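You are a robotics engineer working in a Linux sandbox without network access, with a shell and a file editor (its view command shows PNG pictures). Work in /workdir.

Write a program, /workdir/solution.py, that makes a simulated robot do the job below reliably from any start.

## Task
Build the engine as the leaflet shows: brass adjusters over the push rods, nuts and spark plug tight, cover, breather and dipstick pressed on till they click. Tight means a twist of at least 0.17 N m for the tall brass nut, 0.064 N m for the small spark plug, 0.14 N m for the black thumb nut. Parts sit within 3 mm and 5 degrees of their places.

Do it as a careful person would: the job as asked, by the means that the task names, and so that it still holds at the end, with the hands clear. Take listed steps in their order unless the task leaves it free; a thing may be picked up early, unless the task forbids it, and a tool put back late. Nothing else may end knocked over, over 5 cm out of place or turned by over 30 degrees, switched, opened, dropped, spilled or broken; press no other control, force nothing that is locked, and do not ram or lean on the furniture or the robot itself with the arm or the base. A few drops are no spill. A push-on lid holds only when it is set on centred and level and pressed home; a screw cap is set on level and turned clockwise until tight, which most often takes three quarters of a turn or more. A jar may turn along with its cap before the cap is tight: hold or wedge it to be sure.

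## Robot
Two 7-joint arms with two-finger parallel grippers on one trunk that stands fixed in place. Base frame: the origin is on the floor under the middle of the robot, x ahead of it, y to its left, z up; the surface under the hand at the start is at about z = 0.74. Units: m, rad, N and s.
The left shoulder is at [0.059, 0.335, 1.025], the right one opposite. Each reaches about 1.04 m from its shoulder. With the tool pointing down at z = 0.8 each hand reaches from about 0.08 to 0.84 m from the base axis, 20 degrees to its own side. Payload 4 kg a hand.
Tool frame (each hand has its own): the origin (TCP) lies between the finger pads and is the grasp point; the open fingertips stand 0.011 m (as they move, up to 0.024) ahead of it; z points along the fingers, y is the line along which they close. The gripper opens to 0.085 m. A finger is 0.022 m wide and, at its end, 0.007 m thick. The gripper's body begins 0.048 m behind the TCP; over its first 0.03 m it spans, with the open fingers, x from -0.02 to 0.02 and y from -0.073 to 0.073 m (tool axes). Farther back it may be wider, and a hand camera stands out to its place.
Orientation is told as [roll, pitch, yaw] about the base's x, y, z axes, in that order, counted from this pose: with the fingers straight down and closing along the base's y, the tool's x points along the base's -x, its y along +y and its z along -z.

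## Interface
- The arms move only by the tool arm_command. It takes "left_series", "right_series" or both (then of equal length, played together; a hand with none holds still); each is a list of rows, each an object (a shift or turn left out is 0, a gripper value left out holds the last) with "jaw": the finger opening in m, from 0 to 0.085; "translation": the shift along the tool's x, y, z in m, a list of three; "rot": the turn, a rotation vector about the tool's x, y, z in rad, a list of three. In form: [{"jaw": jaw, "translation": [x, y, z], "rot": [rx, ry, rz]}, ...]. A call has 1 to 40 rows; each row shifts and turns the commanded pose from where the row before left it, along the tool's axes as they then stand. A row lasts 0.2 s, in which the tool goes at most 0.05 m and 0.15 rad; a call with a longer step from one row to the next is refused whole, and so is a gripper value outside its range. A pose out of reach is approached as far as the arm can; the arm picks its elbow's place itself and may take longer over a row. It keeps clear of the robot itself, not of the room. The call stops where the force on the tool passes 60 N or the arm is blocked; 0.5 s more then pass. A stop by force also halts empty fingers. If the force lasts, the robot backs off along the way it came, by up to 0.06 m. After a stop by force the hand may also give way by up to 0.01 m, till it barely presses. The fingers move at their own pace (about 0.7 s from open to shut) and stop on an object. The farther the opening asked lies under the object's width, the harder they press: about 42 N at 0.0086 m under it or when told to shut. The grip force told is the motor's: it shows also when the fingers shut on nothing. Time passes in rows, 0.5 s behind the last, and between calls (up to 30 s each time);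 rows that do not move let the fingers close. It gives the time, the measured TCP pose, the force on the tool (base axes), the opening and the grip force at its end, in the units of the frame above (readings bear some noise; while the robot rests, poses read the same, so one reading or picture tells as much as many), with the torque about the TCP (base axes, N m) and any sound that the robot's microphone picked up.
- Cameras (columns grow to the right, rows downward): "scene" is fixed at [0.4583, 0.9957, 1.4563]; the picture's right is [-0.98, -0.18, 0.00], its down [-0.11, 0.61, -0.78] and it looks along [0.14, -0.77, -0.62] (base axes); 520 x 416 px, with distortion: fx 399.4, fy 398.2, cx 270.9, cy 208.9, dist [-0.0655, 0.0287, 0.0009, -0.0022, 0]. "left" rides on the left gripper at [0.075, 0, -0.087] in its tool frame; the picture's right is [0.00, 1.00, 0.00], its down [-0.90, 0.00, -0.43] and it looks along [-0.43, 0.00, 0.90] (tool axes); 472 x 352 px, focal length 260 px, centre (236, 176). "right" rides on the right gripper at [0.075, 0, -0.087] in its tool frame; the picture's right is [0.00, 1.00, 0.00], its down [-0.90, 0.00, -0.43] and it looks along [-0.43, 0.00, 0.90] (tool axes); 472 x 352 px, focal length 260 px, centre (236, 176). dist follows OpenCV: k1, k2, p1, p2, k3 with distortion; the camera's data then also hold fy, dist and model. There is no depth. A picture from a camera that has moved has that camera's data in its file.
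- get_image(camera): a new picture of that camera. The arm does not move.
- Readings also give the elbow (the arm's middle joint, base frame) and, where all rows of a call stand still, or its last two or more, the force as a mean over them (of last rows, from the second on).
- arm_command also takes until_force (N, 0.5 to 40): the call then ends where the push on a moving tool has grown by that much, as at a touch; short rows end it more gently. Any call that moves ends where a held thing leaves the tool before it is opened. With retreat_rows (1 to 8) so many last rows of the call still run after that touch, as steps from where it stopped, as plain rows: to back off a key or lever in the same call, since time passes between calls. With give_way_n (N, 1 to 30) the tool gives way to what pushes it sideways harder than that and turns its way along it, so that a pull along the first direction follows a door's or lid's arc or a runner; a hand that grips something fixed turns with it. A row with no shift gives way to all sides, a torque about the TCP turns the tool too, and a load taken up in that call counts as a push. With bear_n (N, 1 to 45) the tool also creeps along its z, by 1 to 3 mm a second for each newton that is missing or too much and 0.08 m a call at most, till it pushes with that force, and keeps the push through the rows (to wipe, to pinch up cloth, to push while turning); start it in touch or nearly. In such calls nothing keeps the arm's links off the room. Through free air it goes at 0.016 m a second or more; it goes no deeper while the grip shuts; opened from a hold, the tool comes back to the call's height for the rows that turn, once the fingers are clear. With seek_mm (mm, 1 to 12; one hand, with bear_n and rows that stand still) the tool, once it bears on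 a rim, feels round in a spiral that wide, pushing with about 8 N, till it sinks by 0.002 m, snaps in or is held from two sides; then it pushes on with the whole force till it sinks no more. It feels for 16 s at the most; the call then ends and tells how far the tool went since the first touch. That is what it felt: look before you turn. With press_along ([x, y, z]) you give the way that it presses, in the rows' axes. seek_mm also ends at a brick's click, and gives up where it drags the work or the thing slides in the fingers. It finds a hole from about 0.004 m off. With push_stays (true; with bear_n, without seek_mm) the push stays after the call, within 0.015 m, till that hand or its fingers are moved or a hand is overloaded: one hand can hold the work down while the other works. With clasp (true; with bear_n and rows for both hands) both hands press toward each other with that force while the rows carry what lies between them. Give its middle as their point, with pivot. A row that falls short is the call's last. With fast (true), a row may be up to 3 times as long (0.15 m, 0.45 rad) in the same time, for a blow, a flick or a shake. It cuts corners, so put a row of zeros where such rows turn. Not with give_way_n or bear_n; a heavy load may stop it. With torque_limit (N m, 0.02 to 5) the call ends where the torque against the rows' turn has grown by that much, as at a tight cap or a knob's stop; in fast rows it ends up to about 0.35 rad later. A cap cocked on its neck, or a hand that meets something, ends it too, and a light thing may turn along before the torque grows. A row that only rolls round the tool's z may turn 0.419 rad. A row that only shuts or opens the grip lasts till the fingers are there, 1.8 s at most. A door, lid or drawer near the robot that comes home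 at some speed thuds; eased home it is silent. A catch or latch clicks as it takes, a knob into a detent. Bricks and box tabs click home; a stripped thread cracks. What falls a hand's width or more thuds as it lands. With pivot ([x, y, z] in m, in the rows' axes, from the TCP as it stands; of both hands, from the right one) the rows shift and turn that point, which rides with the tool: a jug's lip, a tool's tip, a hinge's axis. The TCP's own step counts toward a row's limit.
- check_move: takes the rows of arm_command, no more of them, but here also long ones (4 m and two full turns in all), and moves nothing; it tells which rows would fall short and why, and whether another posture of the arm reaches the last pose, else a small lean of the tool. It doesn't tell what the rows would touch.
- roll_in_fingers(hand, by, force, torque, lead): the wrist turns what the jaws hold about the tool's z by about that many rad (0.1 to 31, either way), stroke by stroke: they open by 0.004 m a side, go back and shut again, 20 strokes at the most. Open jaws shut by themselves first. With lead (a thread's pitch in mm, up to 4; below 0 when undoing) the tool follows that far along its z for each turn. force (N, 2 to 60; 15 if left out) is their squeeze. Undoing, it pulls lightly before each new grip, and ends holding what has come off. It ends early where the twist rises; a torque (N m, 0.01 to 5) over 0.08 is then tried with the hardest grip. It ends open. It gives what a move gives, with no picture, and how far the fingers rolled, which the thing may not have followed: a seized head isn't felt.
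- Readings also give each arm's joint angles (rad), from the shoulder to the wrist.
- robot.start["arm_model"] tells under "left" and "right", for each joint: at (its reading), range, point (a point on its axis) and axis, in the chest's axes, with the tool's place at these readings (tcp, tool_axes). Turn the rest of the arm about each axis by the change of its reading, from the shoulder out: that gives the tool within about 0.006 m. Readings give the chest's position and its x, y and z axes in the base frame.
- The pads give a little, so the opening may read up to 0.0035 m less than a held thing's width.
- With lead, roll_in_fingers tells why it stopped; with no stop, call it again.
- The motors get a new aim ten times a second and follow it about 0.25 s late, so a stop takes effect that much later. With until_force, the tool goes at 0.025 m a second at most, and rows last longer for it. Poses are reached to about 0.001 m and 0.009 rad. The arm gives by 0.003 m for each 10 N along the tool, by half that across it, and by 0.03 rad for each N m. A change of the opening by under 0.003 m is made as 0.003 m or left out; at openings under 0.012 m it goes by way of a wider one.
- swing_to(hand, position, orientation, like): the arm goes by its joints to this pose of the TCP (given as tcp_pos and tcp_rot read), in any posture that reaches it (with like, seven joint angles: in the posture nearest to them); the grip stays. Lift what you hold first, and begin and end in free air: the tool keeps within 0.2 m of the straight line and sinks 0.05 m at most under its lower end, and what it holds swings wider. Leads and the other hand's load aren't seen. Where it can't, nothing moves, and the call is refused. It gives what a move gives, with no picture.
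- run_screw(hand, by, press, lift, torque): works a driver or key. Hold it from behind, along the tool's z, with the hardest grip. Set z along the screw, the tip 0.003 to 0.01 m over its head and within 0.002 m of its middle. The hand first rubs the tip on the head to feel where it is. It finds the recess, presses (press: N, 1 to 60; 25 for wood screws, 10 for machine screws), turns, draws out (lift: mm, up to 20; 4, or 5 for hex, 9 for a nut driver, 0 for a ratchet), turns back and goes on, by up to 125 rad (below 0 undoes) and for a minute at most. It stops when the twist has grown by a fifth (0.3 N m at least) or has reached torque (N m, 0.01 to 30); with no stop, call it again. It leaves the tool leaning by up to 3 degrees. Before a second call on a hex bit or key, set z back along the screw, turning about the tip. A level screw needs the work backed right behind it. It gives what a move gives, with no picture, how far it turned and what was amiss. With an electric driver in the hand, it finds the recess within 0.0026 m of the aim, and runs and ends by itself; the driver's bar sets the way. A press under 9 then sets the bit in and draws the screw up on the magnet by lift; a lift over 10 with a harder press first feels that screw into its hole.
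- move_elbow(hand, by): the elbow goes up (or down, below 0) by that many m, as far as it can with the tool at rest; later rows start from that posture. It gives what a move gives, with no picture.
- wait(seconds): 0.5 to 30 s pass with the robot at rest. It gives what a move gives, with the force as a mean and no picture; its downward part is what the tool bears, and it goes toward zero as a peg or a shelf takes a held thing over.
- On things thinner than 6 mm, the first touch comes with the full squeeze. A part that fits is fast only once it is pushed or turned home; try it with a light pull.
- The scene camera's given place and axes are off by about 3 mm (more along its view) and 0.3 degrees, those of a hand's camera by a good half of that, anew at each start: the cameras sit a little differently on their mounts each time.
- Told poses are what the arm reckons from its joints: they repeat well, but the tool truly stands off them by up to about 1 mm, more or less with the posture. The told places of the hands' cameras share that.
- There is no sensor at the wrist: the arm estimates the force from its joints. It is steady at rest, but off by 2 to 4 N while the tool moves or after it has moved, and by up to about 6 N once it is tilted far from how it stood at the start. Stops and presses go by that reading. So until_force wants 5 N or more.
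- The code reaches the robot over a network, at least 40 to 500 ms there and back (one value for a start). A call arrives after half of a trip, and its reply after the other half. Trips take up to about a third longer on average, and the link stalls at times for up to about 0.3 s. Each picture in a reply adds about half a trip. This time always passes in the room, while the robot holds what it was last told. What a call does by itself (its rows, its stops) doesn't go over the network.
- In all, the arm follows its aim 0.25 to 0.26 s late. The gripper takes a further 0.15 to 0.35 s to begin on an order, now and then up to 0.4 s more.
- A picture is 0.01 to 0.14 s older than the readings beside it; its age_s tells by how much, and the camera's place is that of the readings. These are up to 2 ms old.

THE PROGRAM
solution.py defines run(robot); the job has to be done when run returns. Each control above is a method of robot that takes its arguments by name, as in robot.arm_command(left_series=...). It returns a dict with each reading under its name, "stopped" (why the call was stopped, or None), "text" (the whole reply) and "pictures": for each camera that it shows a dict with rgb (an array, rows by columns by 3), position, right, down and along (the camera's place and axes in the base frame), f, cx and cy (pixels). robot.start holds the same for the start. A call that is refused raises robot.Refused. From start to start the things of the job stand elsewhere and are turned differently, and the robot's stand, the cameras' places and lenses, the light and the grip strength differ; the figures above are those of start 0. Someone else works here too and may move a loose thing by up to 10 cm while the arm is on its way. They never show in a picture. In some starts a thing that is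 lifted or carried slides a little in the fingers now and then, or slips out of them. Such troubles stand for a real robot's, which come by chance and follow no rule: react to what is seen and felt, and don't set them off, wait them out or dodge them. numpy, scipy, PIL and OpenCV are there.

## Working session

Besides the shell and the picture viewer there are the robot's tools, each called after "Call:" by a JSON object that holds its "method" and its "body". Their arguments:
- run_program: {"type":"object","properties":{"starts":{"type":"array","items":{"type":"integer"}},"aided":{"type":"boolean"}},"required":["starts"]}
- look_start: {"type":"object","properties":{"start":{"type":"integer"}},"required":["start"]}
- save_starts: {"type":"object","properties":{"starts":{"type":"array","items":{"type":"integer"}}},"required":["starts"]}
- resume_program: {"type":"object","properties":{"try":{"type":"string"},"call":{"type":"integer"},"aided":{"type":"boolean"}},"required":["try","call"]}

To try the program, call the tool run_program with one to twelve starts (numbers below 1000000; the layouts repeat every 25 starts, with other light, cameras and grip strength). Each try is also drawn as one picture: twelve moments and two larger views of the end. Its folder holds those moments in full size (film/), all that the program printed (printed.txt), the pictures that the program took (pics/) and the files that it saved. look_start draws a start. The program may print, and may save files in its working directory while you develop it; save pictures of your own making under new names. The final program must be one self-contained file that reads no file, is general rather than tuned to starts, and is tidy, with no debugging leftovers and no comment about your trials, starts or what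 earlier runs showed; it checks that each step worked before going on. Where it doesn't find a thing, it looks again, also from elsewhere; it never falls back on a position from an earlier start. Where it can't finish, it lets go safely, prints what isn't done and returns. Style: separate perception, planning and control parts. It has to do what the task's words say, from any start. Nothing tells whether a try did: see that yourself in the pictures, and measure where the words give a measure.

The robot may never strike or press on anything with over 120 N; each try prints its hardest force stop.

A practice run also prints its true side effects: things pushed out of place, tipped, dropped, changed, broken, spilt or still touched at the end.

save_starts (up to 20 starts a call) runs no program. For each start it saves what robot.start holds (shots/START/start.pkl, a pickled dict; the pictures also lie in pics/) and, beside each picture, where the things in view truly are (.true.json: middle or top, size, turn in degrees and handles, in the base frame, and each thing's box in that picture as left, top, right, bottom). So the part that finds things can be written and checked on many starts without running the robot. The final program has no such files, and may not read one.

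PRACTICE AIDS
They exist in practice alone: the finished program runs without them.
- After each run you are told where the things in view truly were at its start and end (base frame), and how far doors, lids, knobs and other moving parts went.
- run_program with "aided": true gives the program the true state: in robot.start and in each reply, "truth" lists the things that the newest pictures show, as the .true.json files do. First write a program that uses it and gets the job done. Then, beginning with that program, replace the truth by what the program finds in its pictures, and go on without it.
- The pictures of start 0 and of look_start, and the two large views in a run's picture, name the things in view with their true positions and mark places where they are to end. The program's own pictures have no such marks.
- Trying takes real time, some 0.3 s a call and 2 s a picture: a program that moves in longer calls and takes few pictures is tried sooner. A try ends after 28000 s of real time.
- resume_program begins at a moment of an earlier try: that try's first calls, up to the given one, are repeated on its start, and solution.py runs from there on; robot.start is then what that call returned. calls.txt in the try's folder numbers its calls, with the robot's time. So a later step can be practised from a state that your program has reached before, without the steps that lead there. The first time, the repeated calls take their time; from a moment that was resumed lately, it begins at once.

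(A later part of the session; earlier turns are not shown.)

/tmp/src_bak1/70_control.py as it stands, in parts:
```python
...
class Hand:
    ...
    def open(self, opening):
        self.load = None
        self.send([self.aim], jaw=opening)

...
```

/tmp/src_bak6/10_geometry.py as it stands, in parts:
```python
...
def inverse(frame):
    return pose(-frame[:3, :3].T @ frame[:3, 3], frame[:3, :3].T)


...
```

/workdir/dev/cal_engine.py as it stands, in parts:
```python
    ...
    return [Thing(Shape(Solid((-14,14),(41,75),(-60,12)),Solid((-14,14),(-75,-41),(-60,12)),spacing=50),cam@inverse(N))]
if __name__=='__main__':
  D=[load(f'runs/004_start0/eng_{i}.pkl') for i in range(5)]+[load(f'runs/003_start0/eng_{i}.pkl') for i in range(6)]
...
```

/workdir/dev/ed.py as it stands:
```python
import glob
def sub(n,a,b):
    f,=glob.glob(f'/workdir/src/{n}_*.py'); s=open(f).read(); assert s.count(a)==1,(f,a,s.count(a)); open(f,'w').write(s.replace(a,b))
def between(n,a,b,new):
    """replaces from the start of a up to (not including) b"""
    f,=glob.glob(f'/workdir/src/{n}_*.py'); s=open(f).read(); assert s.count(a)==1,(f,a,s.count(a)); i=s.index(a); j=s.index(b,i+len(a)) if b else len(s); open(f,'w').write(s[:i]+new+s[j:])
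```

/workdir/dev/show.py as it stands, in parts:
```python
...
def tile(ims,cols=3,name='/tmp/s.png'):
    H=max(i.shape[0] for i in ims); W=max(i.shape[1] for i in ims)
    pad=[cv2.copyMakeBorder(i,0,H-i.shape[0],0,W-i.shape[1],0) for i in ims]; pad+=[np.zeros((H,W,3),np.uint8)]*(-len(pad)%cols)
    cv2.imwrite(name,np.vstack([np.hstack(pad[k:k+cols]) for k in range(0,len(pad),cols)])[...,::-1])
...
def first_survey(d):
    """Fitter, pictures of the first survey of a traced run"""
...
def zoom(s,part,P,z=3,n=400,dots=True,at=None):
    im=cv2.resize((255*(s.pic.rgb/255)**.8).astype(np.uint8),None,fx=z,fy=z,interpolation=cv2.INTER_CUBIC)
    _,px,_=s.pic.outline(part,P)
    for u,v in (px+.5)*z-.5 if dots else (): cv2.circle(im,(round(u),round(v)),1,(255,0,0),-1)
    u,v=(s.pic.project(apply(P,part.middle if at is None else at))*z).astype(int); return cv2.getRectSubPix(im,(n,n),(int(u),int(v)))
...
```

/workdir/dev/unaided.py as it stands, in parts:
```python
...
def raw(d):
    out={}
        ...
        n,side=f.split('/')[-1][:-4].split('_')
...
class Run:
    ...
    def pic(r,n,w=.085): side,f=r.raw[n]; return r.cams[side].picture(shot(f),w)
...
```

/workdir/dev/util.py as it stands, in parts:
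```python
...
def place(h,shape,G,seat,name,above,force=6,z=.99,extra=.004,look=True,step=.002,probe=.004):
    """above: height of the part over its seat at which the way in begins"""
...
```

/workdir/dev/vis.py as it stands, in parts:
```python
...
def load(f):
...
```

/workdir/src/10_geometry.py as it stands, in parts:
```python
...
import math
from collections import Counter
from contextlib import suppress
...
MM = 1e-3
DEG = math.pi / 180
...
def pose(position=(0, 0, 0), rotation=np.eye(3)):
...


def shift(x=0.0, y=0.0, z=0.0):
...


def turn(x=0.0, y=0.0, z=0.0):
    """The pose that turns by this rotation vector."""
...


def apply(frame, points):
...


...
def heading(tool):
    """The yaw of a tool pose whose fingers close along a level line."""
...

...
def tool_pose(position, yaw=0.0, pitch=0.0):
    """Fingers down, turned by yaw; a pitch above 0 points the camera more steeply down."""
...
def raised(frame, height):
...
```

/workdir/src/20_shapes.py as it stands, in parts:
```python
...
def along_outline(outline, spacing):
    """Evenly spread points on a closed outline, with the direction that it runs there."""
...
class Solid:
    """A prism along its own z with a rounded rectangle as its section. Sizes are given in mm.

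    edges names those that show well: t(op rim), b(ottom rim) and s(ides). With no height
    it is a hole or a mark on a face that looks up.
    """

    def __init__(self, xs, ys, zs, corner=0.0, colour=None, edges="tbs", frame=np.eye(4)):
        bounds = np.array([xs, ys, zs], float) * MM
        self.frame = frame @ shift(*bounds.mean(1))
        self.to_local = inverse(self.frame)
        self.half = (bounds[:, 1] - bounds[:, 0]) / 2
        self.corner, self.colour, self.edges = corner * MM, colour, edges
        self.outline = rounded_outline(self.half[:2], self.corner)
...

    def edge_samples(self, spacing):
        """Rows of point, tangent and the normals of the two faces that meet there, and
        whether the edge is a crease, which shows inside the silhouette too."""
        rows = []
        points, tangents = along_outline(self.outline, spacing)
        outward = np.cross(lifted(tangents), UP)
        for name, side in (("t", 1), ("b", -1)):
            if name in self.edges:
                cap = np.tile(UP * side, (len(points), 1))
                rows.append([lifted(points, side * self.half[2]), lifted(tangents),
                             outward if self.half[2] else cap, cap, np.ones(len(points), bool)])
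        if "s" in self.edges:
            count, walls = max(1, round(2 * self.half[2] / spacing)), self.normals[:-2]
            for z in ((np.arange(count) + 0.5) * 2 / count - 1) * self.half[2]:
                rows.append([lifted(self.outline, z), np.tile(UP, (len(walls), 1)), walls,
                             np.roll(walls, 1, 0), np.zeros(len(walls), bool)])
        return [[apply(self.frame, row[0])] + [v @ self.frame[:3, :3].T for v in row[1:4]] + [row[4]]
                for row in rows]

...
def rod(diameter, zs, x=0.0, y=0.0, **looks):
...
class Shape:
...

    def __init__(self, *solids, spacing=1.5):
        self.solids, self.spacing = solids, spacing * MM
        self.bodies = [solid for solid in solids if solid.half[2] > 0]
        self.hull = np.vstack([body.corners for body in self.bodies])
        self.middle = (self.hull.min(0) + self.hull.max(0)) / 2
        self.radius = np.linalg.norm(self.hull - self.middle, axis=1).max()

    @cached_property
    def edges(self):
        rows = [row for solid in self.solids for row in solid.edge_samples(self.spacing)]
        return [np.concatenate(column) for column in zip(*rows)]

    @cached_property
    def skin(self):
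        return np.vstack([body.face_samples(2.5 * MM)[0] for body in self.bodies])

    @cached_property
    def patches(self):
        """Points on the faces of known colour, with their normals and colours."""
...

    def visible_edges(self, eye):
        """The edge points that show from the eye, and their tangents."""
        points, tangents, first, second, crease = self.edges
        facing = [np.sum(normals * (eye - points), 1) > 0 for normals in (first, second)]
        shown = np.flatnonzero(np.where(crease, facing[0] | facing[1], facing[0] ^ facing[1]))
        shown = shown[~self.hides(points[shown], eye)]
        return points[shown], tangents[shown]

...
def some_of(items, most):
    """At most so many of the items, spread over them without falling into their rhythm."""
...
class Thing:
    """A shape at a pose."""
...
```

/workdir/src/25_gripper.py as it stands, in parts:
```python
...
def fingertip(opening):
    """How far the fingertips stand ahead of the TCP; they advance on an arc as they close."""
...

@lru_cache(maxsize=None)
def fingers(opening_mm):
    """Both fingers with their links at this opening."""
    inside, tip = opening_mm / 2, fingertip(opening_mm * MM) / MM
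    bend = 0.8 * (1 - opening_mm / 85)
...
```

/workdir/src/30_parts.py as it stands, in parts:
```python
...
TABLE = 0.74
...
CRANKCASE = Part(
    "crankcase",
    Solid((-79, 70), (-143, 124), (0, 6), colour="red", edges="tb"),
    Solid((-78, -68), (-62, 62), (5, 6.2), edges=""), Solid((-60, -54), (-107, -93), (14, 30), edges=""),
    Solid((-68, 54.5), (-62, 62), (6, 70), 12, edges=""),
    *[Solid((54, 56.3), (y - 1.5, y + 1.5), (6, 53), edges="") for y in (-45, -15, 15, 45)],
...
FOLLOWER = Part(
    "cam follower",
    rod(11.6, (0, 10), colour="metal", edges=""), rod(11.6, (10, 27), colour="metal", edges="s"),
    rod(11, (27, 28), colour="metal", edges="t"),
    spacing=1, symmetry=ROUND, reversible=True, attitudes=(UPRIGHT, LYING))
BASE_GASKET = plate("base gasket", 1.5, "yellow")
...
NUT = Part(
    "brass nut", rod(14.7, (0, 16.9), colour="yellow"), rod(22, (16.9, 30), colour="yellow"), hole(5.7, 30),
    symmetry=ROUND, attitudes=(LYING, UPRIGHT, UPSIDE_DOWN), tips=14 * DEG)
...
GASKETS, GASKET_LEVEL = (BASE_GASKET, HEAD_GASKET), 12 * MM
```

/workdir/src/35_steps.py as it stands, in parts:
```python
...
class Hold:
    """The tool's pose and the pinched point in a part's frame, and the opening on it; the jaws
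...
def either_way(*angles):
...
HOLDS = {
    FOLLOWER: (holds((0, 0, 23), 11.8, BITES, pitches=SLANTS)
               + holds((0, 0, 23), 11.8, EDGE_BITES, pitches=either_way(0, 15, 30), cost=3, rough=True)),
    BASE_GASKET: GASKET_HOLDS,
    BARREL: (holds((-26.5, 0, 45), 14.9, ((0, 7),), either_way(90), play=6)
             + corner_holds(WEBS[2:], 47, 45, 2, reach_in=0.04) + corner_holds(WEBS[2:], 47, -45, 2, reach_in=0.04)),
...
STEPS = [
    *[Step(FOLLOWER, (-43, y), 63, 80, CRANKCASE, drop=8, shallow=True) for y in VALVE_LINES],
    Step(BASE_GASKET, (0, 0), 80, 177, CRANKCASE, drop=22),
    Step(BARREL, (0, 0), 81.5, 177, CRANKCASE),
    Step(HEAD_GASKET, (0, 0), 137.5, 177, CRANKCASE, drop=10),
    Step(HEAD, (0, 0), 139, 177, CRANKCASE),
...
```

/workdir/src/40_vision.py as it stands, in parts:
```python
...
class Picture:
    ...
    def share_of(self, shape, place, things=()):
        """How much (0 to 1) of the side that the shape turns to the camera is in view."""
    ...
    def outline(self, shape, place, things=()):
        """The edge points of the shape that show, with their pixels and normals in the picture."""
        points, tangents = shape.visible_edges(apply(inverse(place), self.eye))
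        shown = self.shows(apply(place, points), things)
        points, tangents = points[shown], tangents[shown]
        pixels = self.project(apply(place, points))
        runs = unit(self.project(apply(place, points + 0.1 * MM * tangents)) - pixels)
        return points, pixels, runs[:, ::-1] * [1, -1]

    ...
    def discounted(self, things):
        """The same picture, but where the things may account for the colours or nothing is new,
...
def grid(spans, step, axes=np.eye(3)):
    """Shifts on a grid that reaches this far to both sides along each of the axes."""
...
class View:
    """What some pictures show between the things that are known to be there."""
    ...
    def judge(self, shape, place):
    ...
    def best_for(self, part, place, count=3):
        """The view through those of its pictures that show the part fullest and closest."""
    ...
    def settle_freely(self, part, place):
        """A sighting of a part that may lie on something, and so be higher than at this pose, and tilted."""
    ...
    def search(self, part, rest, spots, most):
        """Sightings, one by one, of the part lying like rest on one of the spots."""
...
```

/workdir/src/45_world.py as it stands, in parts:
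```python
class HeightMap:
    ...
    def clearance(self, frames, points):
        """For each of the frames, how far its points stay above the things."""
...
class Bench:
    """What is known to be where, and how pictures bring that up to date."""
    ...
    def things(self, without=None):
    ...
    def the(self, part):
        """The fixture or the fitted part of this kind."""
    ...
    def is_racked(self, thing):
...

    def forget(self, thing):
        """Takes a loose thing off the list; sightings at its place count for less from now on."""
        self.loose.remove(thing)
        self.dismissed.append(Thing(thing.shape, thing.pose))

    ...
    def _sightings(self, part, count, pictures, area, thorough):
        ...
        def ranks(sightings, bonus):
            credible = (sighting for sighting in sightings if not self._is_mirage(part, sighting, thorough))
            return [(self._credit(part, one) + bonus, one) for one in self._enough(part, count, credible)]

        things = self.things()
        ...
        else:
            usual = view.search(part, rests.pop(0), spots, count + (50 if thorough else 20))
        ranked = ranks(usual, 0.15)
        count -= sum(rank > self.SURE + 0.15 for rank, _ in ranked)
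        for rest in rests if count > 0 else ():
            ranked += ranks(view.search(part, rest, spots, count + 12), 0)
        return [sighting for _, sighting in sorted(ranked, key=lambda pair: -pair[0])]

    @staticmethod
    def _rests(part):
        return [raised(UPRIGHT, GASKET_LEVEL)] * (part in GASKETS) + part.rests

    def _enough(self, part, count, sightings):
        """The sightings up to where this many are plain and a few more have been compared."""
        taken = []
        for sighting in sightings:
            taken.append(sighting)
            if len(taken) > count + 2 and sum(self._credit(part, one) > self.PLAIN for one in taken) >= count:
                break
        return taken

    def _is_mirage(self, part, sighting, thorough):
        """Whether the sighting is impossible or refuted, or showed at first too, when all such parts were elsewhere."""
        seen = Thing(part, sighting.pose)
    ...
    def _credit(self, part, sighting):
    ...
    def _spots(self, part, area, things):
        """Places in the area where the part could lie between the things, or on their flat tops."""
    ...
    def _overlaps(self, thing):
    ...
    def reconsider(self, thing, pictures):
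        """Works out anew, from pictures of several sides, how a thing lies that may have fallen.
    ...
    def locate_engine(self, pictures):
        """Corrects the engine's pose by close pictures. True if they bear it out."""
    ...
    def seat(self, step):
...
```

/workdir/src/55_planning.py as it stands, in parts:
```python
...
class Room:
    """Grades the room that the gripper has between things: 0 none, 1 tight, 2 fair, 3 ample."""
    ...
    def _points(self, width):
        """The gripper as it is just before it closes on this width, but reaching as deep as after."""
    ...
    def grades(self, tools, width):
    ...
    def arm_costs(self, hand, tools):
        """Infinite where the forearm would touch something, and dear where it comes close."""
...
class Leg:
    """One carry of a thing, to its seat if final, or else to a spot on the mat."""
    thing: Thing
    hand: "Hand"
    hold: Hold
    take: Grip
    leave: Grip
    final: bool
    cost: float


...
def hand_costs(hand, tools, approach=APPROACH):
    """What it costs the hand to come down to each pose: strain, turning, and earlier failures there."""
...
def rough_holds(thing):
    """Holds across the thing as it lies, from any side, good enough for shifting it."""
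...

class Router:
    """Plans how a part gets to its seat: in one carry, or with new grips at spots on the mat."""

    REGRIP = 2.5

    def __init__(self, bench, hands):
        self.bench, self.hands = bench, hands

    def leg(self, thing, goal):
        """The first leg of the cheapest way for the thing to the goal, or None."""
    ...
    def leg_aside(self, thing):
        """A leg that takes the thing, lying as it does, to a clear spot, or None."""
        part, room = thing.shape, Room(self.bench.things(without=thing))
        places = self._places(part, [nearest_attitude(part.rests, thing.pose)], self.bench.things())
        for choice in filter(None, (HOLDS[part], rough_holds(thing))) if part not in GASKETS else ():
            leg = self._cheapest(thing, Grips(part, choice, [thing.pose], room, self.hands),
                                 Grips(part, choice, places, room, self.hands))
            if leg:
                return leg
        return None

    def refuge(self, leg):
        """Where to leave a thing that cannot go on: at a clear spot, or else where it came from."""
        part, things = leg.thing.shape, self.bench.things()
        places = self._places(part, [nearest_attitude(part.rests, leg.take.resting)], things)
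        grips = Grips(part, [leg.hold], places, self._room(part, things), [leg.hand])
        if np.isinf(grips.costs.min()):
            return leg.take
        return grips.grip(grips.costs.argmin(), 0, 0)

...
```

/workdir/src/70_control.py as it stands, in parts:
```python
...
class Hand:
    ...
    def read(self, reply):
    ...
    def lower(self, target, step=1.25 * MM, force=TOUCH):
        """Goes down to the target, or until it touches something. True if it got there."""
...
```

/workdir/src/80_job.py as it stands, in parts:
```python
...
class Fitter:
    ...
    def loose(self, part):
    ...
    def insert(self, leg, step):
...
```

```bash
cd /workdir; export OMP_NUM_THREADS=1; grep -n "visible_edges\|\.edges\b\|edge_samples" src/*.py | cut -c1-140; sed -n 30,60p src/30_parts.py; python3 - <<'EOF'
import sys; sys.path.insert(0,'dev')
from ed import *
sub(20,'''    edges names those that show well: t(op rim), b(ottom rim) and s(ides). With no height
    it is a hole or a mark on a face that looks up.
''','''    edges names those that show well: t(op rim), b(ottom rim) and s(ides); in capitals, those that
    show only when the thing lies on its side. With no height it is a hole or a mark on a face that looks up.
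''')
sub(20,'''    def edge_samples(self, spacing):''','''    def edge_samples(self, spacing, lying):''')
sub(20,'''        rows = []
        points, tangents = along_outline(self.outline, spacing)
''','''        rows, edges = [], self.edges.lower() if lying else self.edges
        points, tangents = along_outline(self.outline, spacing)
''')
sub(20,'''            if name in self.edges:''','''            if name in edges:''')
sub(20,'''        if "s" in self.edges:''','''        if "s" in edges:''')
sub(20,'''    @cached_property
    def edges(self):
        rows = [row for solid in self.solids for row in solid.edge_samples(self.spacing)]
''','''    @lru_cache(maxsize=None)
    def edges(self, lying):
        rows = [row for solid in self.solids for row in solid.edge_samples(self.spacing, lying)]
''')
sub(20,'''    def visible_edges(self, eye):
        """The edge points that show from the eye, and their tangents."""
        points, tangents, first, second, crease = self.edges
''','''    def visible_edges(self, place, eye):
        """Its edge points that show from the eye when it is at this pose, and their tangents."""
        points, tangents, first, second, crease = self.edges(lying=abs(place[2, 2]) < 0.7)
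        eye = apply(inverse(place), eye)
''')
sub(40,'shape.visible_edges(apply(inverse(place), self.eye))','shape.visible_edges(place, self.eye)')
sub(30,'''    rod(11.6, (0, 10), colour="metal", edges=""), rod(11.6, (10, 27), colour="metal", edges="s"),
    rod(11, (27, 28), colour="metal", edges="t"),
''','''    rod(11.6, (0, 10), colour="metal", edges="BS"), rod(11.6, (10, 27), colour="metal", edges="s"),
    rod(11.6, (12.8, 15.2), edges="TB"), rod(11, (27, 28), colour="metal", edges="t"),
''')
EOF
cat > /tmp/t_fol.py <<'EOF'
exec(open('/workdir/dev/unaided.py').read())
import sys
def T(l): return [Thing(PARTS[n],P) for n,P in l]
def case(d):
    if d=='063_start24':
        r=Run(d); pics=[r.pic(n) for n in r.ns[:10]]; fx,lo=map(T,pickle.load(open('/tmp/b24.pkl','rb'))); tr=[[.849,.045,.754],[.66,.022,.746]]
    else:
        f,pics,_=first_survey(d); st=pickle.load(open(f'/workdir/runs/{d}/state0.pkl','rb')); fx,lo=T(st['fixed']),T(st['loose']); tr=[t.middle for t in lo if t.shape is FOLLOWER]
    b=Bench(); b.fixed,b.loose=fx,[t for t in lo if t.shape is not FOLLOWER]; return b,pics,np.array(tr)
if __name__=='__main__':
  for d in sys.argv[1:]:
    b,pics,tr=case(d); things=b.things(); t0=time.time()
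    view=View([p.discounted(things) for p in pics],things); spots=b._spots(FOLLOWER,replace(Bench.MAT,height=.006),things); row=[]
    for k,(rest,most) in enumerate(zip(FOLLOWER.rests,(40,25))):
        ss=[(s,i) for i,s in enumerate(view.search(FOLLOWER,rest,spots,most)) if not b._overlaps(Thing(FOLLOWER,s.pose))]
        nf=0
        for s,i in sorted(ss,key=lambda s:-s[0].score):
            t=Thing(FOLLOWER,s.pose); e=np.linalg.norm(tr-t.middle,axis=1).min(); nf+=e>.004
            if e<.004 or nf<=2:
                sh=np.mean([p.share_of(FOLLOWER,s.pose,things) for p in view.best_for(FOLLOWER,s.pose).pictures])
                row.append('%s%s%s#%d %.2f(%.2f) v%.1f'%('SL'[k],'+' if e<.004 else '~' if e<.02 else '-','f' if t.lowest>TABLE+.001 else '',i,s.score,s.edges,sh))
    print(d,' | '.join(row),'%.0fs'%(time.time()-t0),flush=True)
EOF
(python3 /tmp/t_fol.py 063_start24 056_start17 039_start103 039_start105 039_start108 043_start127 046_start202 > /tmp/a.txt 2>&1 &); python3 /tmp/t_fol.py 056_start42 062_start11 062_start20 062_start107 040_start104 043_start134 050_start135; sleep 5; cat /tmp/a.txt
```

```text
src/20_shapes.py:61:        self.corner, self.colour, self.edges = corner * MM, colour, edges
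src/20_shapes.py:89:    def edge_samples(self, spacing):
src/20_shapes.py:96:            if name in self.edges:
src/20_shapes.py:100:        if "s" in self.edges:
src/20_shapes.py:146:        rows = [row for solid in self.solids for row in solid.edge_samples(self.spacing)]
src/20_shapes.py:179:    def visible_edges(self, eye):
src/20_shapes.py:181:        points, tangents, first, second, crease = self.edges
src/30_parts.py:53:        edges = apply(rest, self.visible_edges(10 * rest[2, :3])[0])
src/40_vision.py:47:        points, tangents = shape.visible_edges(apply(inverse(place), self.eye))
src/40_vision.py:172:        return math.sqrt(max(self.edges, 0) * self.colours)
src/40_vision.py:382:    return Sighting(inverse(tool) @ seen, sighting.edges, sighting.colours)
src/80_job.py:351:        if sighting.edges < 0.15 or abs(hand.opening - leg.hold.width) > 2.5 * MM:
    def _resting(self, attitude):
        return shift(*-apply(attitude, self.middle)[:2], -apply(attitude, self.hull)[:, 2].min()) @ attitude

    def rests_from(self, place):
        """How it may be set down, coming from this pose: as usual, or at least about as upright."""
        return self.rests[:1] + [rest for rest in self.rests[1:] if rest[2, 2] > place[2, 2] - 0.3]

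    def can_turn(self, place):
        """Whether a turn about the vertical makes a difference to it at this pose."""
        return self.symmetry != ROUND or abs(place[2, 2]) < 0.9

    def look_alikes(self, place):
        """The poses in which it looks much the same as at this one: turned about the vertical, or tipped."""
        leans, angles = [place], np.arange(4 // self.symmetry) * math.pi / 2
        if self.symmetry == ROUND:
            angles = (0, math.pi) if self.can_turn(place) and not self.reversible else (0,)
        if self.lying and self.can_turn(place):
            leans = [place @ inverse(nearest_attitude(self.lying, place)) @ rest for rest in self.lying]
        return [spun(lean, angle, apply(lean, self.middle)) for lean in leans for angle in angles]

    def seen_from_above(self, rest):
        """Coloured points on it and their colours, and points just outside its outline."""
        points, colours = self.visible_patches(rest, 10 * UP, most=40)
        edges = apply(rest, self.visible_edges(10 * rest[2, :3])[0])
        outline = cv2.convexHull(edges[:, :2].astype(np.float32))[:, 0]
        halo, tangents = along_outline(outline, 0.04)
        heights = edges[np.linalg.norm(edges[:, :2] - halo[:, None], axis=2).argmin(1), 2]
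        halo = lifted(halo, heights) + np.cross(lifted(tangents), UP) * min(4 * MM + 0.1 * self.radius, 0.015)
        return points, colours, halo


Traceback (most recent call last):
  File "/tmp/t_fol.py", line 15, in <module>
    ss=[(s,i) for i,s in enumerate(view.search(FOLLOWER,rest,spots,most)) if not b._overlaps(Thing(FOLLOWER,s.pose))]
                         ~~~~~~~~~^^^^^^^^^^^^^^^^^^^^^^^^^^^^^^^^^^^^^^^
  File "src", line 1022, in search
  File "src", line 977, in candidates
  File "src", line 464, in seen_from_above
TypeError: Shape.visible_edges() missing 1 required positional argument: 'eye'
Traceback (most recent call last):
  File "/tmp/t_fol.py", line 15, in <module>
    ss=[(s,i) for i,s in enumerate(view.search(FOLLOWER,rest,spots,most)) if not b._overlaps(Thing(FOLLOWER,s.pose))]
                         ~~~~~~~~~^^^^^^^^^^^^^^^^^^^^^^^^^^^^^^^^^^^^^^^
  File "src", line 1022, in search
  File "src", line 977, in candidates
  File "src", line 464, in seen_from_above
TypeError: Shape.visible_edges() missing 1 required positional argument: 'eye'
```

```bash
cd /workdir; export OMP_NUM_THREADS=1; sed -i 's/self.visible_edges(10 \* rest\[2, :3\])/self.visible_edges(rest, 10 * UP)/' src/30_parts.py
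(python3 /tmp/t_fol.py 063_start24 056_start17 039_start103 039_start105 039_start108 043_start127 046_start202 > /tmp/a.txt 2>&1 &); python3 /tmp/t_fol.py 056_start42 062_start11 062_start20 062_start107 040_start104 043_start134 050_start135; sleep 8; cat /tmp/a.txt
```

```text
056_start42 S+#0 0.78(0.61) v1.0 | S+f#30 0.68(0.61) v1.0 | S-f#39 0.47(0.35) v0.7 | S-f#10 0.44(0.31) v1.0 | L-f#20 0.31(0.15) v0.9 | L-f#6 0.31(0.15) v1.0 14s
062_start11 S+#0 0.76(0.58) v1.0 | S+#1 0.73(0.53) v1.0 | S-f#28 0.47(0.35) v1.0 | S-f#34 0.44(0.31) v0.7 | L-f#0 0.30(0.15) v1.0 | L-f#18 0.29(0.14) v1.0 13s
062_start20 S+#0 0.68(0.46) v1.0 | S+#1 0.61(0.37) v1.0 | S-f#32 0.43(0.28) v1.0 | S-f#11 0.39(0.23) v1.0 | L-f#24 0.26(0.11) v1.0 | L-f#15 0.26(0.11) v1.0 13s
062_start107 S+#0 0.65(0.43) v1.0 | S+#1 0.61(0.37) v1.0 | S-f#13 0.45(0.32) v1.0 | S-f#21 0.45(0.31) v1.0 | L-f#20 0.33(0.18) v1.0 | L-f#16 0.28(0.12) v0.8 13s
063_start24 S+#0 0.59(0.35) v1.0 | S-f#23 0.47(0.34) v1.0 | S-f#32 0.47(0.35) v0.7 | L+#1 0.49(0.33) v1.0 | L+#0 0.49(0.32) v1.0 | L-f#14 0.25(0.11) v1.0 | L-f#18 0.24(0.09) v1.0 14s
056_start17 S+#0 0.78(0.61) v1.0 | S+f#22 0.74(0.67) v1.0 | S-f#37 0.48(0.36) v0.7 | S-f#33 0.46(0.33) v0.8 | L-f#20 0.32(0.17) v1.0 | L-f#22 0.30(0.15) v1.0 13s
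039_start103 S+#0 0.67(0.46) v1.0 | S+#1 0.66(0.43) v1.0 | S-f#36 0.46(0.33) v0.8 | S-f#9 0.42(0.28) v0.9 | L-f#20 0.33(0.19) v0.8 | L-f#15 0.32(0.17) v0.8 13s
039_start105 S+#0 0.70(0.49) v1.0 | S+#1 0.70(0.49) v1.0 | S-f#14 0.46(0.33) v1.0 | S-f#26 0.46(0.33) v1.0 | L-f#19 0.34(0.21) v1.0 | L-f#16 0.26(0.11) v1.0 12s
Traceback (most recent call last):
  File "/tmp/t_fol.py", line 12, in <module>
    b,pics,tr=case(d); things=b.things(); t0=time.time()
              ~~~~^^^
  File "/tmp/t_fol.py", line 8, in case
    f,pics,_=first_survey(d); st=pickle.load(open(f'/workdir/runs/{d}/state0.pkl','rb')); fx,lo=T(st['fixed']),T(st['loose']); tr=[t.middle for t in lo if t.shape is FOLLOWER]
             ~~~~~~~~~~~~^^^
  File "<string>", line 9, in first_survey
  File "<string>", line 6, in calls
FileNotFoundError: [Errno 2] No such file or directory: '/workdir/runs/040_start104/calls.pkl'
```

```bash
cd /workdir; export OMP_NUM_THREADS=1; sed -n '/^def viewpoint/,/^def ways_over/p' src/55_planning.py | tail -n +10; cat > /tmp/c320b.py <<'EOF'
exec(open('/workdir/dev/unaided.py').read())
r=Run('063_start320'); X=np.array([.559,-.024,.804])
for n in (716,719,722,726,742,756,963,966,969,1242,1245,1248):
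    p=r.pic(n); print(n,r.raw[n][0],(p.eye-X)*1e3,'aim',(apply(p.camera,[0,0,.2])-X)*1e3)
print([n for n in r.ns if 560<n<800])
EOF
python3 /tmp/c320b.py; grep -n "^NUT" -A5 src/30_parts.py
```

```text
    tools = np.array(tools)
    costs = 0.6 * np.abs(wishes[:, 0]) + 3 * np.abs(wishes[:, 1] - slant) + 3 * (wishes[:, 2] - 1)
    heights = HeightMap(things, TRAVEL_MARGIN)
    costs[heights.clearance(tools, whole_gripper(FULLY_OPEN)[::3]) < TRAVEL_MARGIN] = math.inf
    eyes = (tools @ CAMERA_MOUNT)[:, :3, 3]
    hidden = np.zeros(len(eyes), bool)
    for screen in filter(lambda screen: screen.distance(target) > MM, screens):
        hidden |= screen.hides(eyes, target)
    costs += 5 * hidden
    totals = [costs + hand_costs(hand, tools, approach=0) for hand in hands]
    return best_option([(total.min(), hand, tools[total.argmin()]) for hand, total in zip(hands, totals)], "look")


def taut(heights):
    """The lowest line over the heights that nowhere sags."""
    corners = []
    for k, height in enumerate(heights):
        while len(corners) > 1 and np.interp(corners[-1], (corners[-2], k),
                                             (heights[corners[-2]], height)) >= heights[corners[-1]]:
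            corners.pop()
        corners.append(k)
    return np.interp(np.arange(len(heights)), corners, heights[corners])


def ways_over(hand, goal, heights, points):
716 right [  -0.8 -102.9  168.8] aim [-1.1 -1.7 -3.8]
719 right [  -0.8 -103.   168.7] aim [-1.1 -1.7 -3.8]
722 right [ -1.7   1.5 195.5] aim [-2.2 -0.1 -4.5]
726 right [  0.6   1.3 239. ] aim [-0.6  1.7 39. ]
742 right [ 122.1 -108.7  122.3] aim [123.3  34.  -17.8]
756 right [   1.2 -152.4  197.3] aim [  1.1 -51.5  24.6]
963 right [  -1.5 -102.4  167.8] aim [-1.5 -0.8 -4.5]
966 right [  -1.8 -103.5  168.2] aim [-1.8 -1.9 -4.1]
969 right [ -3.1   1.  195.9] aim [-4.   0.8 -4.1]
1242 right [  -1.  -103.6  166.6] aim [-1.5 -1.4 -5.4]
1245 right [  -1.  -103.7  166.7] aim [-1.5 -1.5 -5.3]
1248 right [ -2.6   2.2 195.4] aim [-3.6 -0.5 -4.6]
[566, 578, 583, 597, 602, 605, 608, 613, 619, 622, 627, 632, 637, 640, 643, 646, 651, 654, 657, 660, 663, 667, 670, 673, 676, 681, 684, 687, 690, 695, 698, 702, 705, 708, 711, 716, 719, 722, 726, 731, 734, 737, 742, 748, 751, 756, 761, 766, 769, 772, 775, 780, 784, 787, 790, 794, 797]
133:NUT = Part(
134-    "brass nut", rod(14.7, (0, 16.9), colour="yellow"), rod(22, (16.9, 30), colour="yellow"), hole(5.7, 30),
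135-    symmetry=ROUND, attitudes=(LYING, UPRIGHT, UPSIDE_DOWN), tips=14 * DEG)
136-SPARK_PLUG = Part(
137-    "spark plug", rod(10, (0, 10), edges="bs"), rod(17, (10, 21), colour="metal", edges="ts"),
138-    rod(12.2, (21, 40), colour="white", edges="s"), rod(11.8, (40, 55), colour="metal", edges="s"),
```

```bash
cd /workdir; export OMP_NUM_THREADS=1; cat > /tmp/c320c.py <<'EOF'
exec(open('/workdir/dev/unaided.py').read())
def T(l): return [Thing(PARTS[n],P) for n,P in l]
r=Run('063_start320'); X=np.array([.559,-.024,.804])
f,_,_=first_survey('062_start20'); st=pickle.load(open('/workdir/runs/062_start20/state0.pkl','rb')); b=f.bench; b.fixed,b.loose=T(st['fixed']),T(st['loose'])
b.locate_engine([r.pic(n) for n in r.ns[10:13]])
b.loose=[t for t in b.loose if t.shape not in [s.part for s in STEPS[:9]]]
b.fixed+=[Thing(s.part,b.seat(s)) for s in STEPS[:9]]
pics=[r.pic(n) for n in (716,719,722)]
def nut(): return Thing(NUT,shift(.558,-.0245,.786)@turn(z=2.)@NUT.rests[0])
if __name__=='__main__':
  t=nut(); b.loose.append(t); t0=time.time(); print(b.reconsider(t,pics),(t.middle-X)*1e3,t.pose[:3,2]*100,View(pics,b.things(t)).judge(NUT,t.pose).score,time.time()-t0)
  v=View(pics,b.things(t)); P0=t.pose; P=P0
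  for k in range(4): s=v.settle_freely(NUT,P); P=s.pose; print((apply(P,NUT.middle)-X)*1e3,P[:3,2]*100,s.score)
  class S: pass
  ims=[]
  for pl in (P0,P):
    for p in pics[1:]+[r.pic(742)]: o=S(); o.pic=p; ims.append(zoom(o,NUT,pl,z=4,n=320))
  tile(ims); pickle.dump(P,open('/tmp/nut.pkl','wb'))
  goal=raised(b.seat(STEPS[9]),.006)
  for pl in (P0,P):
    t.pose=pl
    for l in (f.router.leg(t,goal),f.router.leg_aside(t)): print(l and (l.hand.side,l.cost,l.hold.rough,(l.take.place@l.hold.tool)[:3,2]*100))
EOF
python3 /tmp/c320c.py
```

```text
True [-0.3  0.1  2.5] [-38.9 -83.3 -39.2] 0.7232082618044653 5.207021474838257
[-0.2  0.4  2.6] [-38.5 -81.2 -43.9] 0.7113033726947963
[-0.3  0.3  2.3] [-38.4 -82.4 -41.5] 0.725854289592023
[-0.2  0.4  2.6] [-38.4 -81.1 -44.1] 0.7229293626798217
[-0.2  0.4  2.6] [-38.4 -81.1 -44.2] 0.7239240847595594
None
None
None
None
```

View /tmp/s.png

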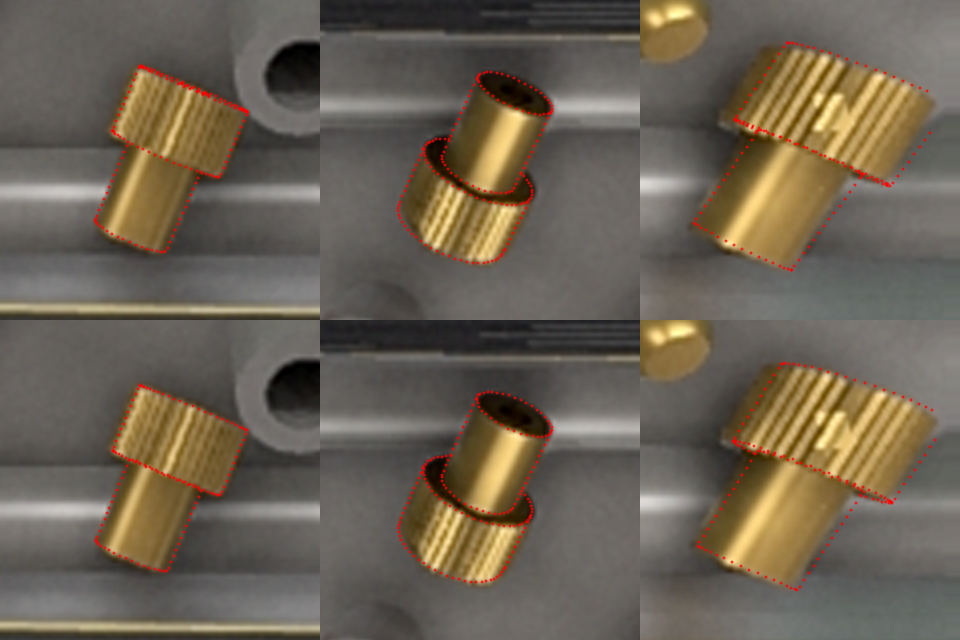

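```bash
cd /workdir; export OMP_NUM_THREADS=1; cat src/25_gripper.py | sed -n 3,41p; python3 - <<'EOF'
import sys; sys.path.insert(0,'dev')
from ed import *
sub(55,'''class Router:
''','''def cramped_holds(thing, room, most=80):
    """Rough holds on any bit of a thing that lies in a corner: the surest of those that have room."""
    by_width, skin = defaultdict(list), some_of(thing.shape.skin, 1500)
    for yaw, pitch in itertools.product(range(0, 360, 10), either_way(0, 15, 25, 35, 45, 60, 75)):
        facing = inverse(thing.pose) @ tool_pose(thing.middle, yaw * DEG, pitch * DEG)
        points = apply(inverse(facing), skin)
        for aside, depth in grid((20 * MM, 12 * MM), 4 * MM)[:, :2]:
            inside = np.minimum(11 * MM - np.abs(points[:, 0] - aside), depth - points[:, 2])
            between, near = points[inside > 1.5 * MM], points[inside > -1.5 * MM, 1]
            if len(between) < 20 or not 8 * MM < np.ptp(near) < min(np.ptp(between[:, 1]) + MM, 0.075):
                continue
            across = between[:, 1]
            first, second = (between[np.abs(across - end) < 0.7 * MM].mean(0) for end in (across.min(), across.max()))
            pinch, width = (first + second) / 2, math.ceil(np.ptp(near) / MM) * MM
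            skew = np.linalg.norm((first - second)[::2]) / width
            if skew < 0.5:
                tool = facing @ shift(aside, pinch[1], depth - fingertip(width))
                cover = min(11 * MM - abs(pinch[0] - aside), depth - pinch[2], 7 * MM)
                cost = 6 * skew + (0.1 * np.linalg.norm(pinch) - 0.5 * cover) / MM + 4
                by_width[width].append(Hold(tool, apply(facing, pinch), width, 14 * MM, cost, rough=True))
    found = [hold for width, group in by_width.items() for hold, grade
             in zip(group, room.grades(thing.pose @ np.array([hold.tool for hold in group]), width)) if grade]
    return sorted(found, key=lambda hold: hold.cost)[:most]


class Router:
''')
sub(55,'''        for choice in filter(None, (HOLDS[part], rough_holds(thing))) if part not in GASKETS else ():
            leg''','''        for choice in filter(None, self._ways_to_hold(thing, room)) if part not in GASKETS else ():
            leg''')
sub(55,'''    def refuge(self, leg):
''','''    @staticmethod
    def _ways_to_hold(thing, room):
        yield HOLDS[thing.shape]
        yield rough_holds(thing)
        yield cramped_holds(thing, room)

    def refuge(self, leg):
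''')
sub(10,'from collections import Counter','from collections import Counter, defaultdict')
sub(45,'''            return [(self._credit(part, one) + bonus, one) for one in self._enough(part, count, credible)]
''','''            return [(self._credit(part, one) + (-bonus if self.is_perched(Thing(part, one.pose)) else bonus), one)
                    for one in self._enough(part, count, credible)]
''')
sub(45,'''    def forget(self, thing):
''','''    def is_perched(self, thing):
        """Whether it is on top of something that was not made to bear it."""
        return thing.lowest > TABLE + 1.5 * MM and thing.shape not in GASKETS and not self.is_racked(thing)

    def forget(self, thing):
''')
EOF
cat > /tmp/c320d.py <<'EOF'
__name__='x'; exec(open('/tmp/c320c.py').read())
def desc(l):
    if not l: return None
    T=l.take.place@l.hold.tool; return '%s c%.1f hc%.1f w%.0f open%.0f yaw %.0f z-axis %s pinch %s'%(l.hand.side,l.cost,l.hold.cost,l.hold.width*1e3,l.take.opening*1e3,heading(T)/DEG,T[:3,2]*100,l.hold.point*1e3)
t=Thing(NUT,pickle.load(open('/tmp/nut.pkl','rb'))); b.loose.append(t)
for dz in (0,-2.5*MM):
    t.pose=raised(t.pose,dz); t0=time.time(); hs=cramped_holds(t,Room(b.things(t))); print(len(hs),[round(h.cost,1) for h in hs[:5]],time.time()-t0); print(desc(f.router.leg_aside(t)))
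b.loose.remove(t); b.fixed=[x for x in b.fixed if x.shape in Bench.FIXTURES]
for xy,yaw in (((.538,.071),-15),((.537,.062),0),((.525,.052),80)):
    t=Thing(FOLLOWER,shift(*xy,.82)@turn(z=yaw*DEG)@FOLLOWER.rests[1]); b.loose.append(t)
    hs=cramped_holds(t,Room(b.things(t))); print(len(hs),[round(h.cost,1) for h in hs[:5]]); print(desc(f.router.leg_aside(t))); b.loose.remove(t)
EOF
python3 /tmp/c320d.py
```

```text
# --- The gripper, in the tool's frame ---

ALONG_Y = turn(x=math.pi / 2)  # for solids that lie on their side: their z runs along -y
BOTH_FINGERS = (np.eye(4), turn(z=math.pi))
FULLY_OPEN = 0.085
CAMERA_MOUNT = shift(0.075, 0, -0.087) @ turn(y=-25.49 * DEG) @ turn(z=math.pi / 2)
OPEN_PADS = Shape(*[solid for finger in BOTH_FINGERS for solid in (
    Solid((-10.9, 10.9), (-35, 10.5), (42.7, 44.2), 2.5, frame=finger @ ALONG_Y),
    Solid((-10.9, 10.9), (-35, 10.5), (44.2, 49.5), 2.5, frame=finger @ ALONG_Y, edges="ts"),
    Solid((-14, 14), (-60, -24.5), (42, 72), frame=finger @ ALONG_Y, edges=""))], spacing=1.0)
HAND_BODY = [Solid((-20, 20), (-40, 40), (-80, -49)), Solid((-32, 32), (-40, 40), (-105, -75), 12),
             rod(80, (-180, -100)), rod(96, (-350, -180)), Solid((-57, -30), (-22, 22), (-127, -87)),
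             Solid((35, 99), (-18, 18), (-121, -86)), Solid((35, 83), (-51, 51), (-179, -139))]


def fingertip(opening):
    """How far the fingertips stand ahead of the TCP; they advance on an arc as they close."""
    return math.sqrt(0.0575 ** 2 - (opening / 2 - 0.0056) ** 2) - 0.0335


def link(start, end, half_width, finger):
    """A bar of the finger's linkage between two joints, given as (y, z) in mm."""
    run = np.subtract(end, start)
    frame = finger @ shift(0, *np.array(start) * MM) @ turn(x=-math.atan2(*run))
    return Solid((-half_width, half_width), (-6.5, 6.5), (-6, np.linalg.norm(run) + 6), frame=frame)


@lru_cache(maxsize=None)
def fingers(opening_mm):
    """Both fingers with their links at this opening."""
    inside, tip = opening_mm / 2, fingertip(opening_mm * MM) / MM
    bend = 0.8 * (1 - opening_mm / 85)
    inner, outer = (inside + 7.5, tip - 45), (inside + 25.5, tip - 51)
    knuckle = (30.6 + 31.7 * math.cos(bend - 0.12), -84 + 31.7 * math.sin(bend - 0.12))
    return Shape(*[solid for finger in BOTH_FINGERS for solid in (
        Solid((-11, 11), (inside, inside + 7), (tip - 38, tip), frame=finger),
        Solid((-8, 8), (inside + 7, inside + 13), (tip - 40, tip - 7), frame=finger),
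        link((13, -78), inner, 20, finger), link(inner, outer, 14, finger),
        link(outer, knuckle, 14, finger), link((30.6, -84), knuckle, 12, finger))])
Traceback (most recent call last):
  File "/tmp/c320d.py", line 1, in <module>
    __name__='x'; exec(open('/tmp/c320c.py').read())
                  ~~~~^^^^^^^^^^^^^^^^^^^^^^^^^^^^^^
  File "<string>", line 1, in <module>
  File "<string>", line 2, in <module>
  File "<string>", line 1, in <module>
  File "<string>", line 2, in <module>
  File "/workdir/dev/tools.py", line 4, in loadsrc
    exec(compile(''.join(open(f).read() for f in sorted(glob.glob('/workdir/src/*.py')) if f.split('/')[-1][:2]<=upto),'src','exec'),g)
    ~~~~^^^^^^^^^^^^^^^^^^^^^^^^^^^^^^^^^^^^^^^^^^^^^^^^^^^^^^^^^^^^^^^^^^^^^^^^^^^^^^^^^^^^^^^^^^^^^^^^^^^^^^^^^^^^^^^^^^^^^^^^^^^^^^^
  File "src", line 1508, in <module>
    return wrap(cls)
    return _process_class(cls, init, repr, eq, order, unsafe_hash,
                          frozen, match_args, kw_only, slots,
                          weakref_slot)
    and _is_type(type, cls, dataclasses, dataclasses.KW_ONLY,
        ~~~~~~~~^^^^^^^^^^^^^^^^^^^^^^^^^^^^^^^^^^^^^^^^^^^^^
                 _is_kw_only))):
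                 ^^^^^^^^^^^^
    ns = sys.modules.get(cls.__module__).__dict__
         ^^^^^^^^^^^^^^^^^^^^^^^^^^^^^^^^^^^^^^^^
AttributeError: 'NoneType' object has no attribute '__dict__'. Did you mean: '__dir__'?
```

```bash
cd /workdir; export OMP_NUM_THREADS=1; grep -n ': "[A-Z]' src/*.py | head; sed -i 's/    hand: "Hand"/    hand: object/' src/55_planning.py; python3 /tmp/c320d.py 2>&1 | tail -12
```

```text
src/55_planning.py:77:    hand: "Hand"
0 [] 1.255674123764038
None
0 [] 1.1092925071716309
None
4 [np.float64(3.4), np.float64(3.4), np.float64(5.4), np.float64(5.4)]
None
66 [np.float64(3.0), np.float64(3.0), np.float64(3.2), np.float64(3.2), np.float64(3.3)]
right c3.9 hc1.3 w12 open21 yaw 180 z-axis [ 70.7   0.  -70.7] pinch [ 0.  0. 23.]
80 [np.float64(1.7), np.float64(1.7), np.float64(1.7), np.float64(1.7), np.float64(1.7)]
right c3.4 hc0.6 w12 open17 yaw -100 z-axis [  -0.    0. -100.] pinch [ 0.  0. 23.]
```

```bash
cd /workdir; export OMP_NUM_THREADS=1; cat > /tmp/c320e.py <<'EOF'
__name__='x'; exec(open('/tmp/c320c.py').read())
class All:
    def grades(s,tools,w): return np.ones(len(tools))
def probe(t):
    room=Room(b.things(t)); hs=cramped_holds(t,All(),most=10**6); out=[]
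    for h in hs:
        T=t.pose@h.tool; pads,rest=room._points(h.width)
        out.append((room.tight.clearance(T,pads)[0]*1e3,room.tight.clearance(T,rest)[0]*1e3,room.fair.clearance(T,rest)[0]*1e3,h,T))
    print(len(hs),'holds; pads ok',sum(o[0]>.4 for o in out),'tight ok',sum(o[0]>.4 and o[1]>1 for o in out))
    for a,c,d,h,T in sorted((o for o in out if o[0]>.4),key=lambda o:(-min(o[1],1),o[3].cost))[:8]:
        print('pads %.1f rest %.1f/%.1f cost %.1f w %.0f yaw %.0f z %s pinch %s'%(a,c,d,h.cost,h.width*1e3,heading(T)/DEG,T[:3,2]*100,h.point*1e3),[round(float(hand_costs(x,T[None])[0]+room.arm_costs(x,T[None])[0]),1) for x in f.hands])
t=Thing(NUT,raised(pickle.load(open('/tmp/nut.pkl','rb')),-.002)); probe(t); print(apply(inverse(b.the(CRANKCASE).pose),apply(t.pose,[[0,0,0],[0,0,.03]]))*1e3)
b.fixed=[x for x in b.fixed if x.shape in Bench.FIXTURES]
probe(Thing(FOLLOWER,shift(.538,.071,.82)@turn(z=-15*DEG)@FOLLOWER.rests[1]))
EOF
python3 /tmp/c320e.py; grep -n "def flange" -A12 src/30_parts.py | cut -c1-150; grep -n "^HEAD = " -A6 src/30_parts.py
```

```text
8158 holds; pads ok 128 tight ok 13
pads 3.9 rest 9.1/-20.9 cost 2.3 w 23 yaw 60 z [ 12.9  22.4 -96.6] pinch [ 0.2  0.  26.3] [2.6, 0.3]
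pads 12.8 rest 14.0/-16.5 cost 3.2 w 23 yaw -120 z [ 48.3  83.7 -25.9] pinch [ 2.9 -0.2 23. ] [inf, inf]
pads 12.8 rest 2.2/-16.5 cost 3.2 w 23 yaw 60 z [ 48.3  83.7 -25.9] pinch [ 2.9 -0.2 23. ] [1.8, inf]
pads 3.5 rest 10.0/-11.7 cost 3.2 w 25 yaw -130 z [ 27.2  32.4 -90.6] pinch [ 1.  -0.  25.8] [inf, 0.0]
pads 3.5 rest 10.0/-11.7 cost 3.2 w 25 yaw 50 z [ 27.2  32.4 -90.6] pinch [ 1.  -0.  25.8] [inf, 0.3]
pads 2.8 rest 4.8/-9.7 cost 3.4 w 23 yaw 60 z [ 12.9  22.4 -96.6] pinch [ 0.3  0.  28.3] [2.6, 0.3]
pads 7.7 rest 5.8/-17.1 cost 3.8 w 23 yaw 60 z [ 12.9  22.4 -96.6] pinch [ 1.6 -0.1 25.9] [2.6, 0.3]
pads 2.3 rest 6.1/-11.7 cost 4.0 w 23 yaw -120 z [ 35.4  61.2 -70.7] pinch [ 2.8 -0.2 28.4] [inf, 0.1]
[[ -5.  -61.8  71.2]
 [-16.5 -86.2  57.9]]
6270 holds; pads ok 26 tight ok 4
pads 1.1 rest 24.5/17.7 cost 3.4 w 12 yaw -20 z [ 90.8 -33.  -25.9] pinch [-0.   0.  26.5] [inf, inf]
pads 1.1 rest 24.5/17.7 cost 3.4 w 12 yaw 160 z [ 90.8 -33.  -25.9] pinch [-0.   0.  26.5] [inf, inf]
pads 4.9 rest 25.5/16.3 cost 5.4 w 12 yaw -20 z [ 90.8 -33.  -25.9] pinch [ 1.8 -0.1 25.2] [inf, inf]
pads 4.9 rest 25.5/16.3 cost 5.4 w 12 yaw 160 z [ 90.8 -33.  -25.9] pinch [ 1.8 -0.1 25.2] [inf, inf]
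pads 5.8 rest -13.0/-26.5 cost 4.6 w 30 yaw 110 z [   0.    0. -100.] pinch [ 2.6  0.4 14. ] [0.2, 0.2]
pads 5.8 rest -13.0/-26.5 cost 4.6 w 30 yaw -70 z [   0.    0. -100.] pinch [ 2.6  0.4 14. ] [0.1, 1.4]
pads 1.8 rest -17.0/-30.5 cost 3.4 w 30 yaw 110 z [   0.    0. -100.] pinch [ 0.1  0.1 13.9] [0.2, 0.2]
pads 1.8 rest -17.0/-30.5 cost 3.4 w 30 yaw -70 z [   0.    0. -100.] pinch [ 0.1  0.1 13.9] [0.1, 1.4]
66:def flange(zs, **looks):
67-    return Solid((-60, 46), (-52, 52), zs, 8, **looks)
68-
69-
70-def cut_outs(z, **looks):
71-    """The bore, the push rods' window and the holes for the studs."""
72-    return [hole(41.3, z, **looks), Solid((-51.3, -34.7), (-18.2, 18.2), (z, z), 3, edges="t", **looks),
73-            *[hole(6.5, z, x, y, **looks) for x, y in STUDS]]
74-
75-
76-def plate(name, height, colour, *marks, **traits):
77-    return Part(name, flange((0, height), colour=colour, edges="t"), *cut_outs(height), *marks, spacing=2.5, **traits)
78-
125:HEAD = Part(
126-    "cylinder head", flange((0, 26), colour="metal", edges="t"), *[hole(6.5, 26, x, y) for x, y in STUDS],
127-    hole(9.5, 26, *PLUG_HOLE), hole(19, 26, *PLUG_HOLE), rod(5.5, (26, 69), *ROCKER_STUD, edges="ts"),
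128-    *walls((-58, 14), (-24, 24), (26, 34), 4), *walls((-54.6, 10.6), (-20.5, 20.5), (26, 41.5), 2.7),
129-    Solid((-54.6, 10.6), (-20.5, 20.5), (41.5, 41.5), 3, edges="t"),
130-    Solid((-51.9, 7.9), (-17.8, 17.8), (41.5, 41.5), 1, edges="t"),
131-    *[hole(6, 26, -43, y) for y in VALVE_LINES], *[rod(15, (26, 41), 0, y, edges="t") for y in VALVE_LINES],
```

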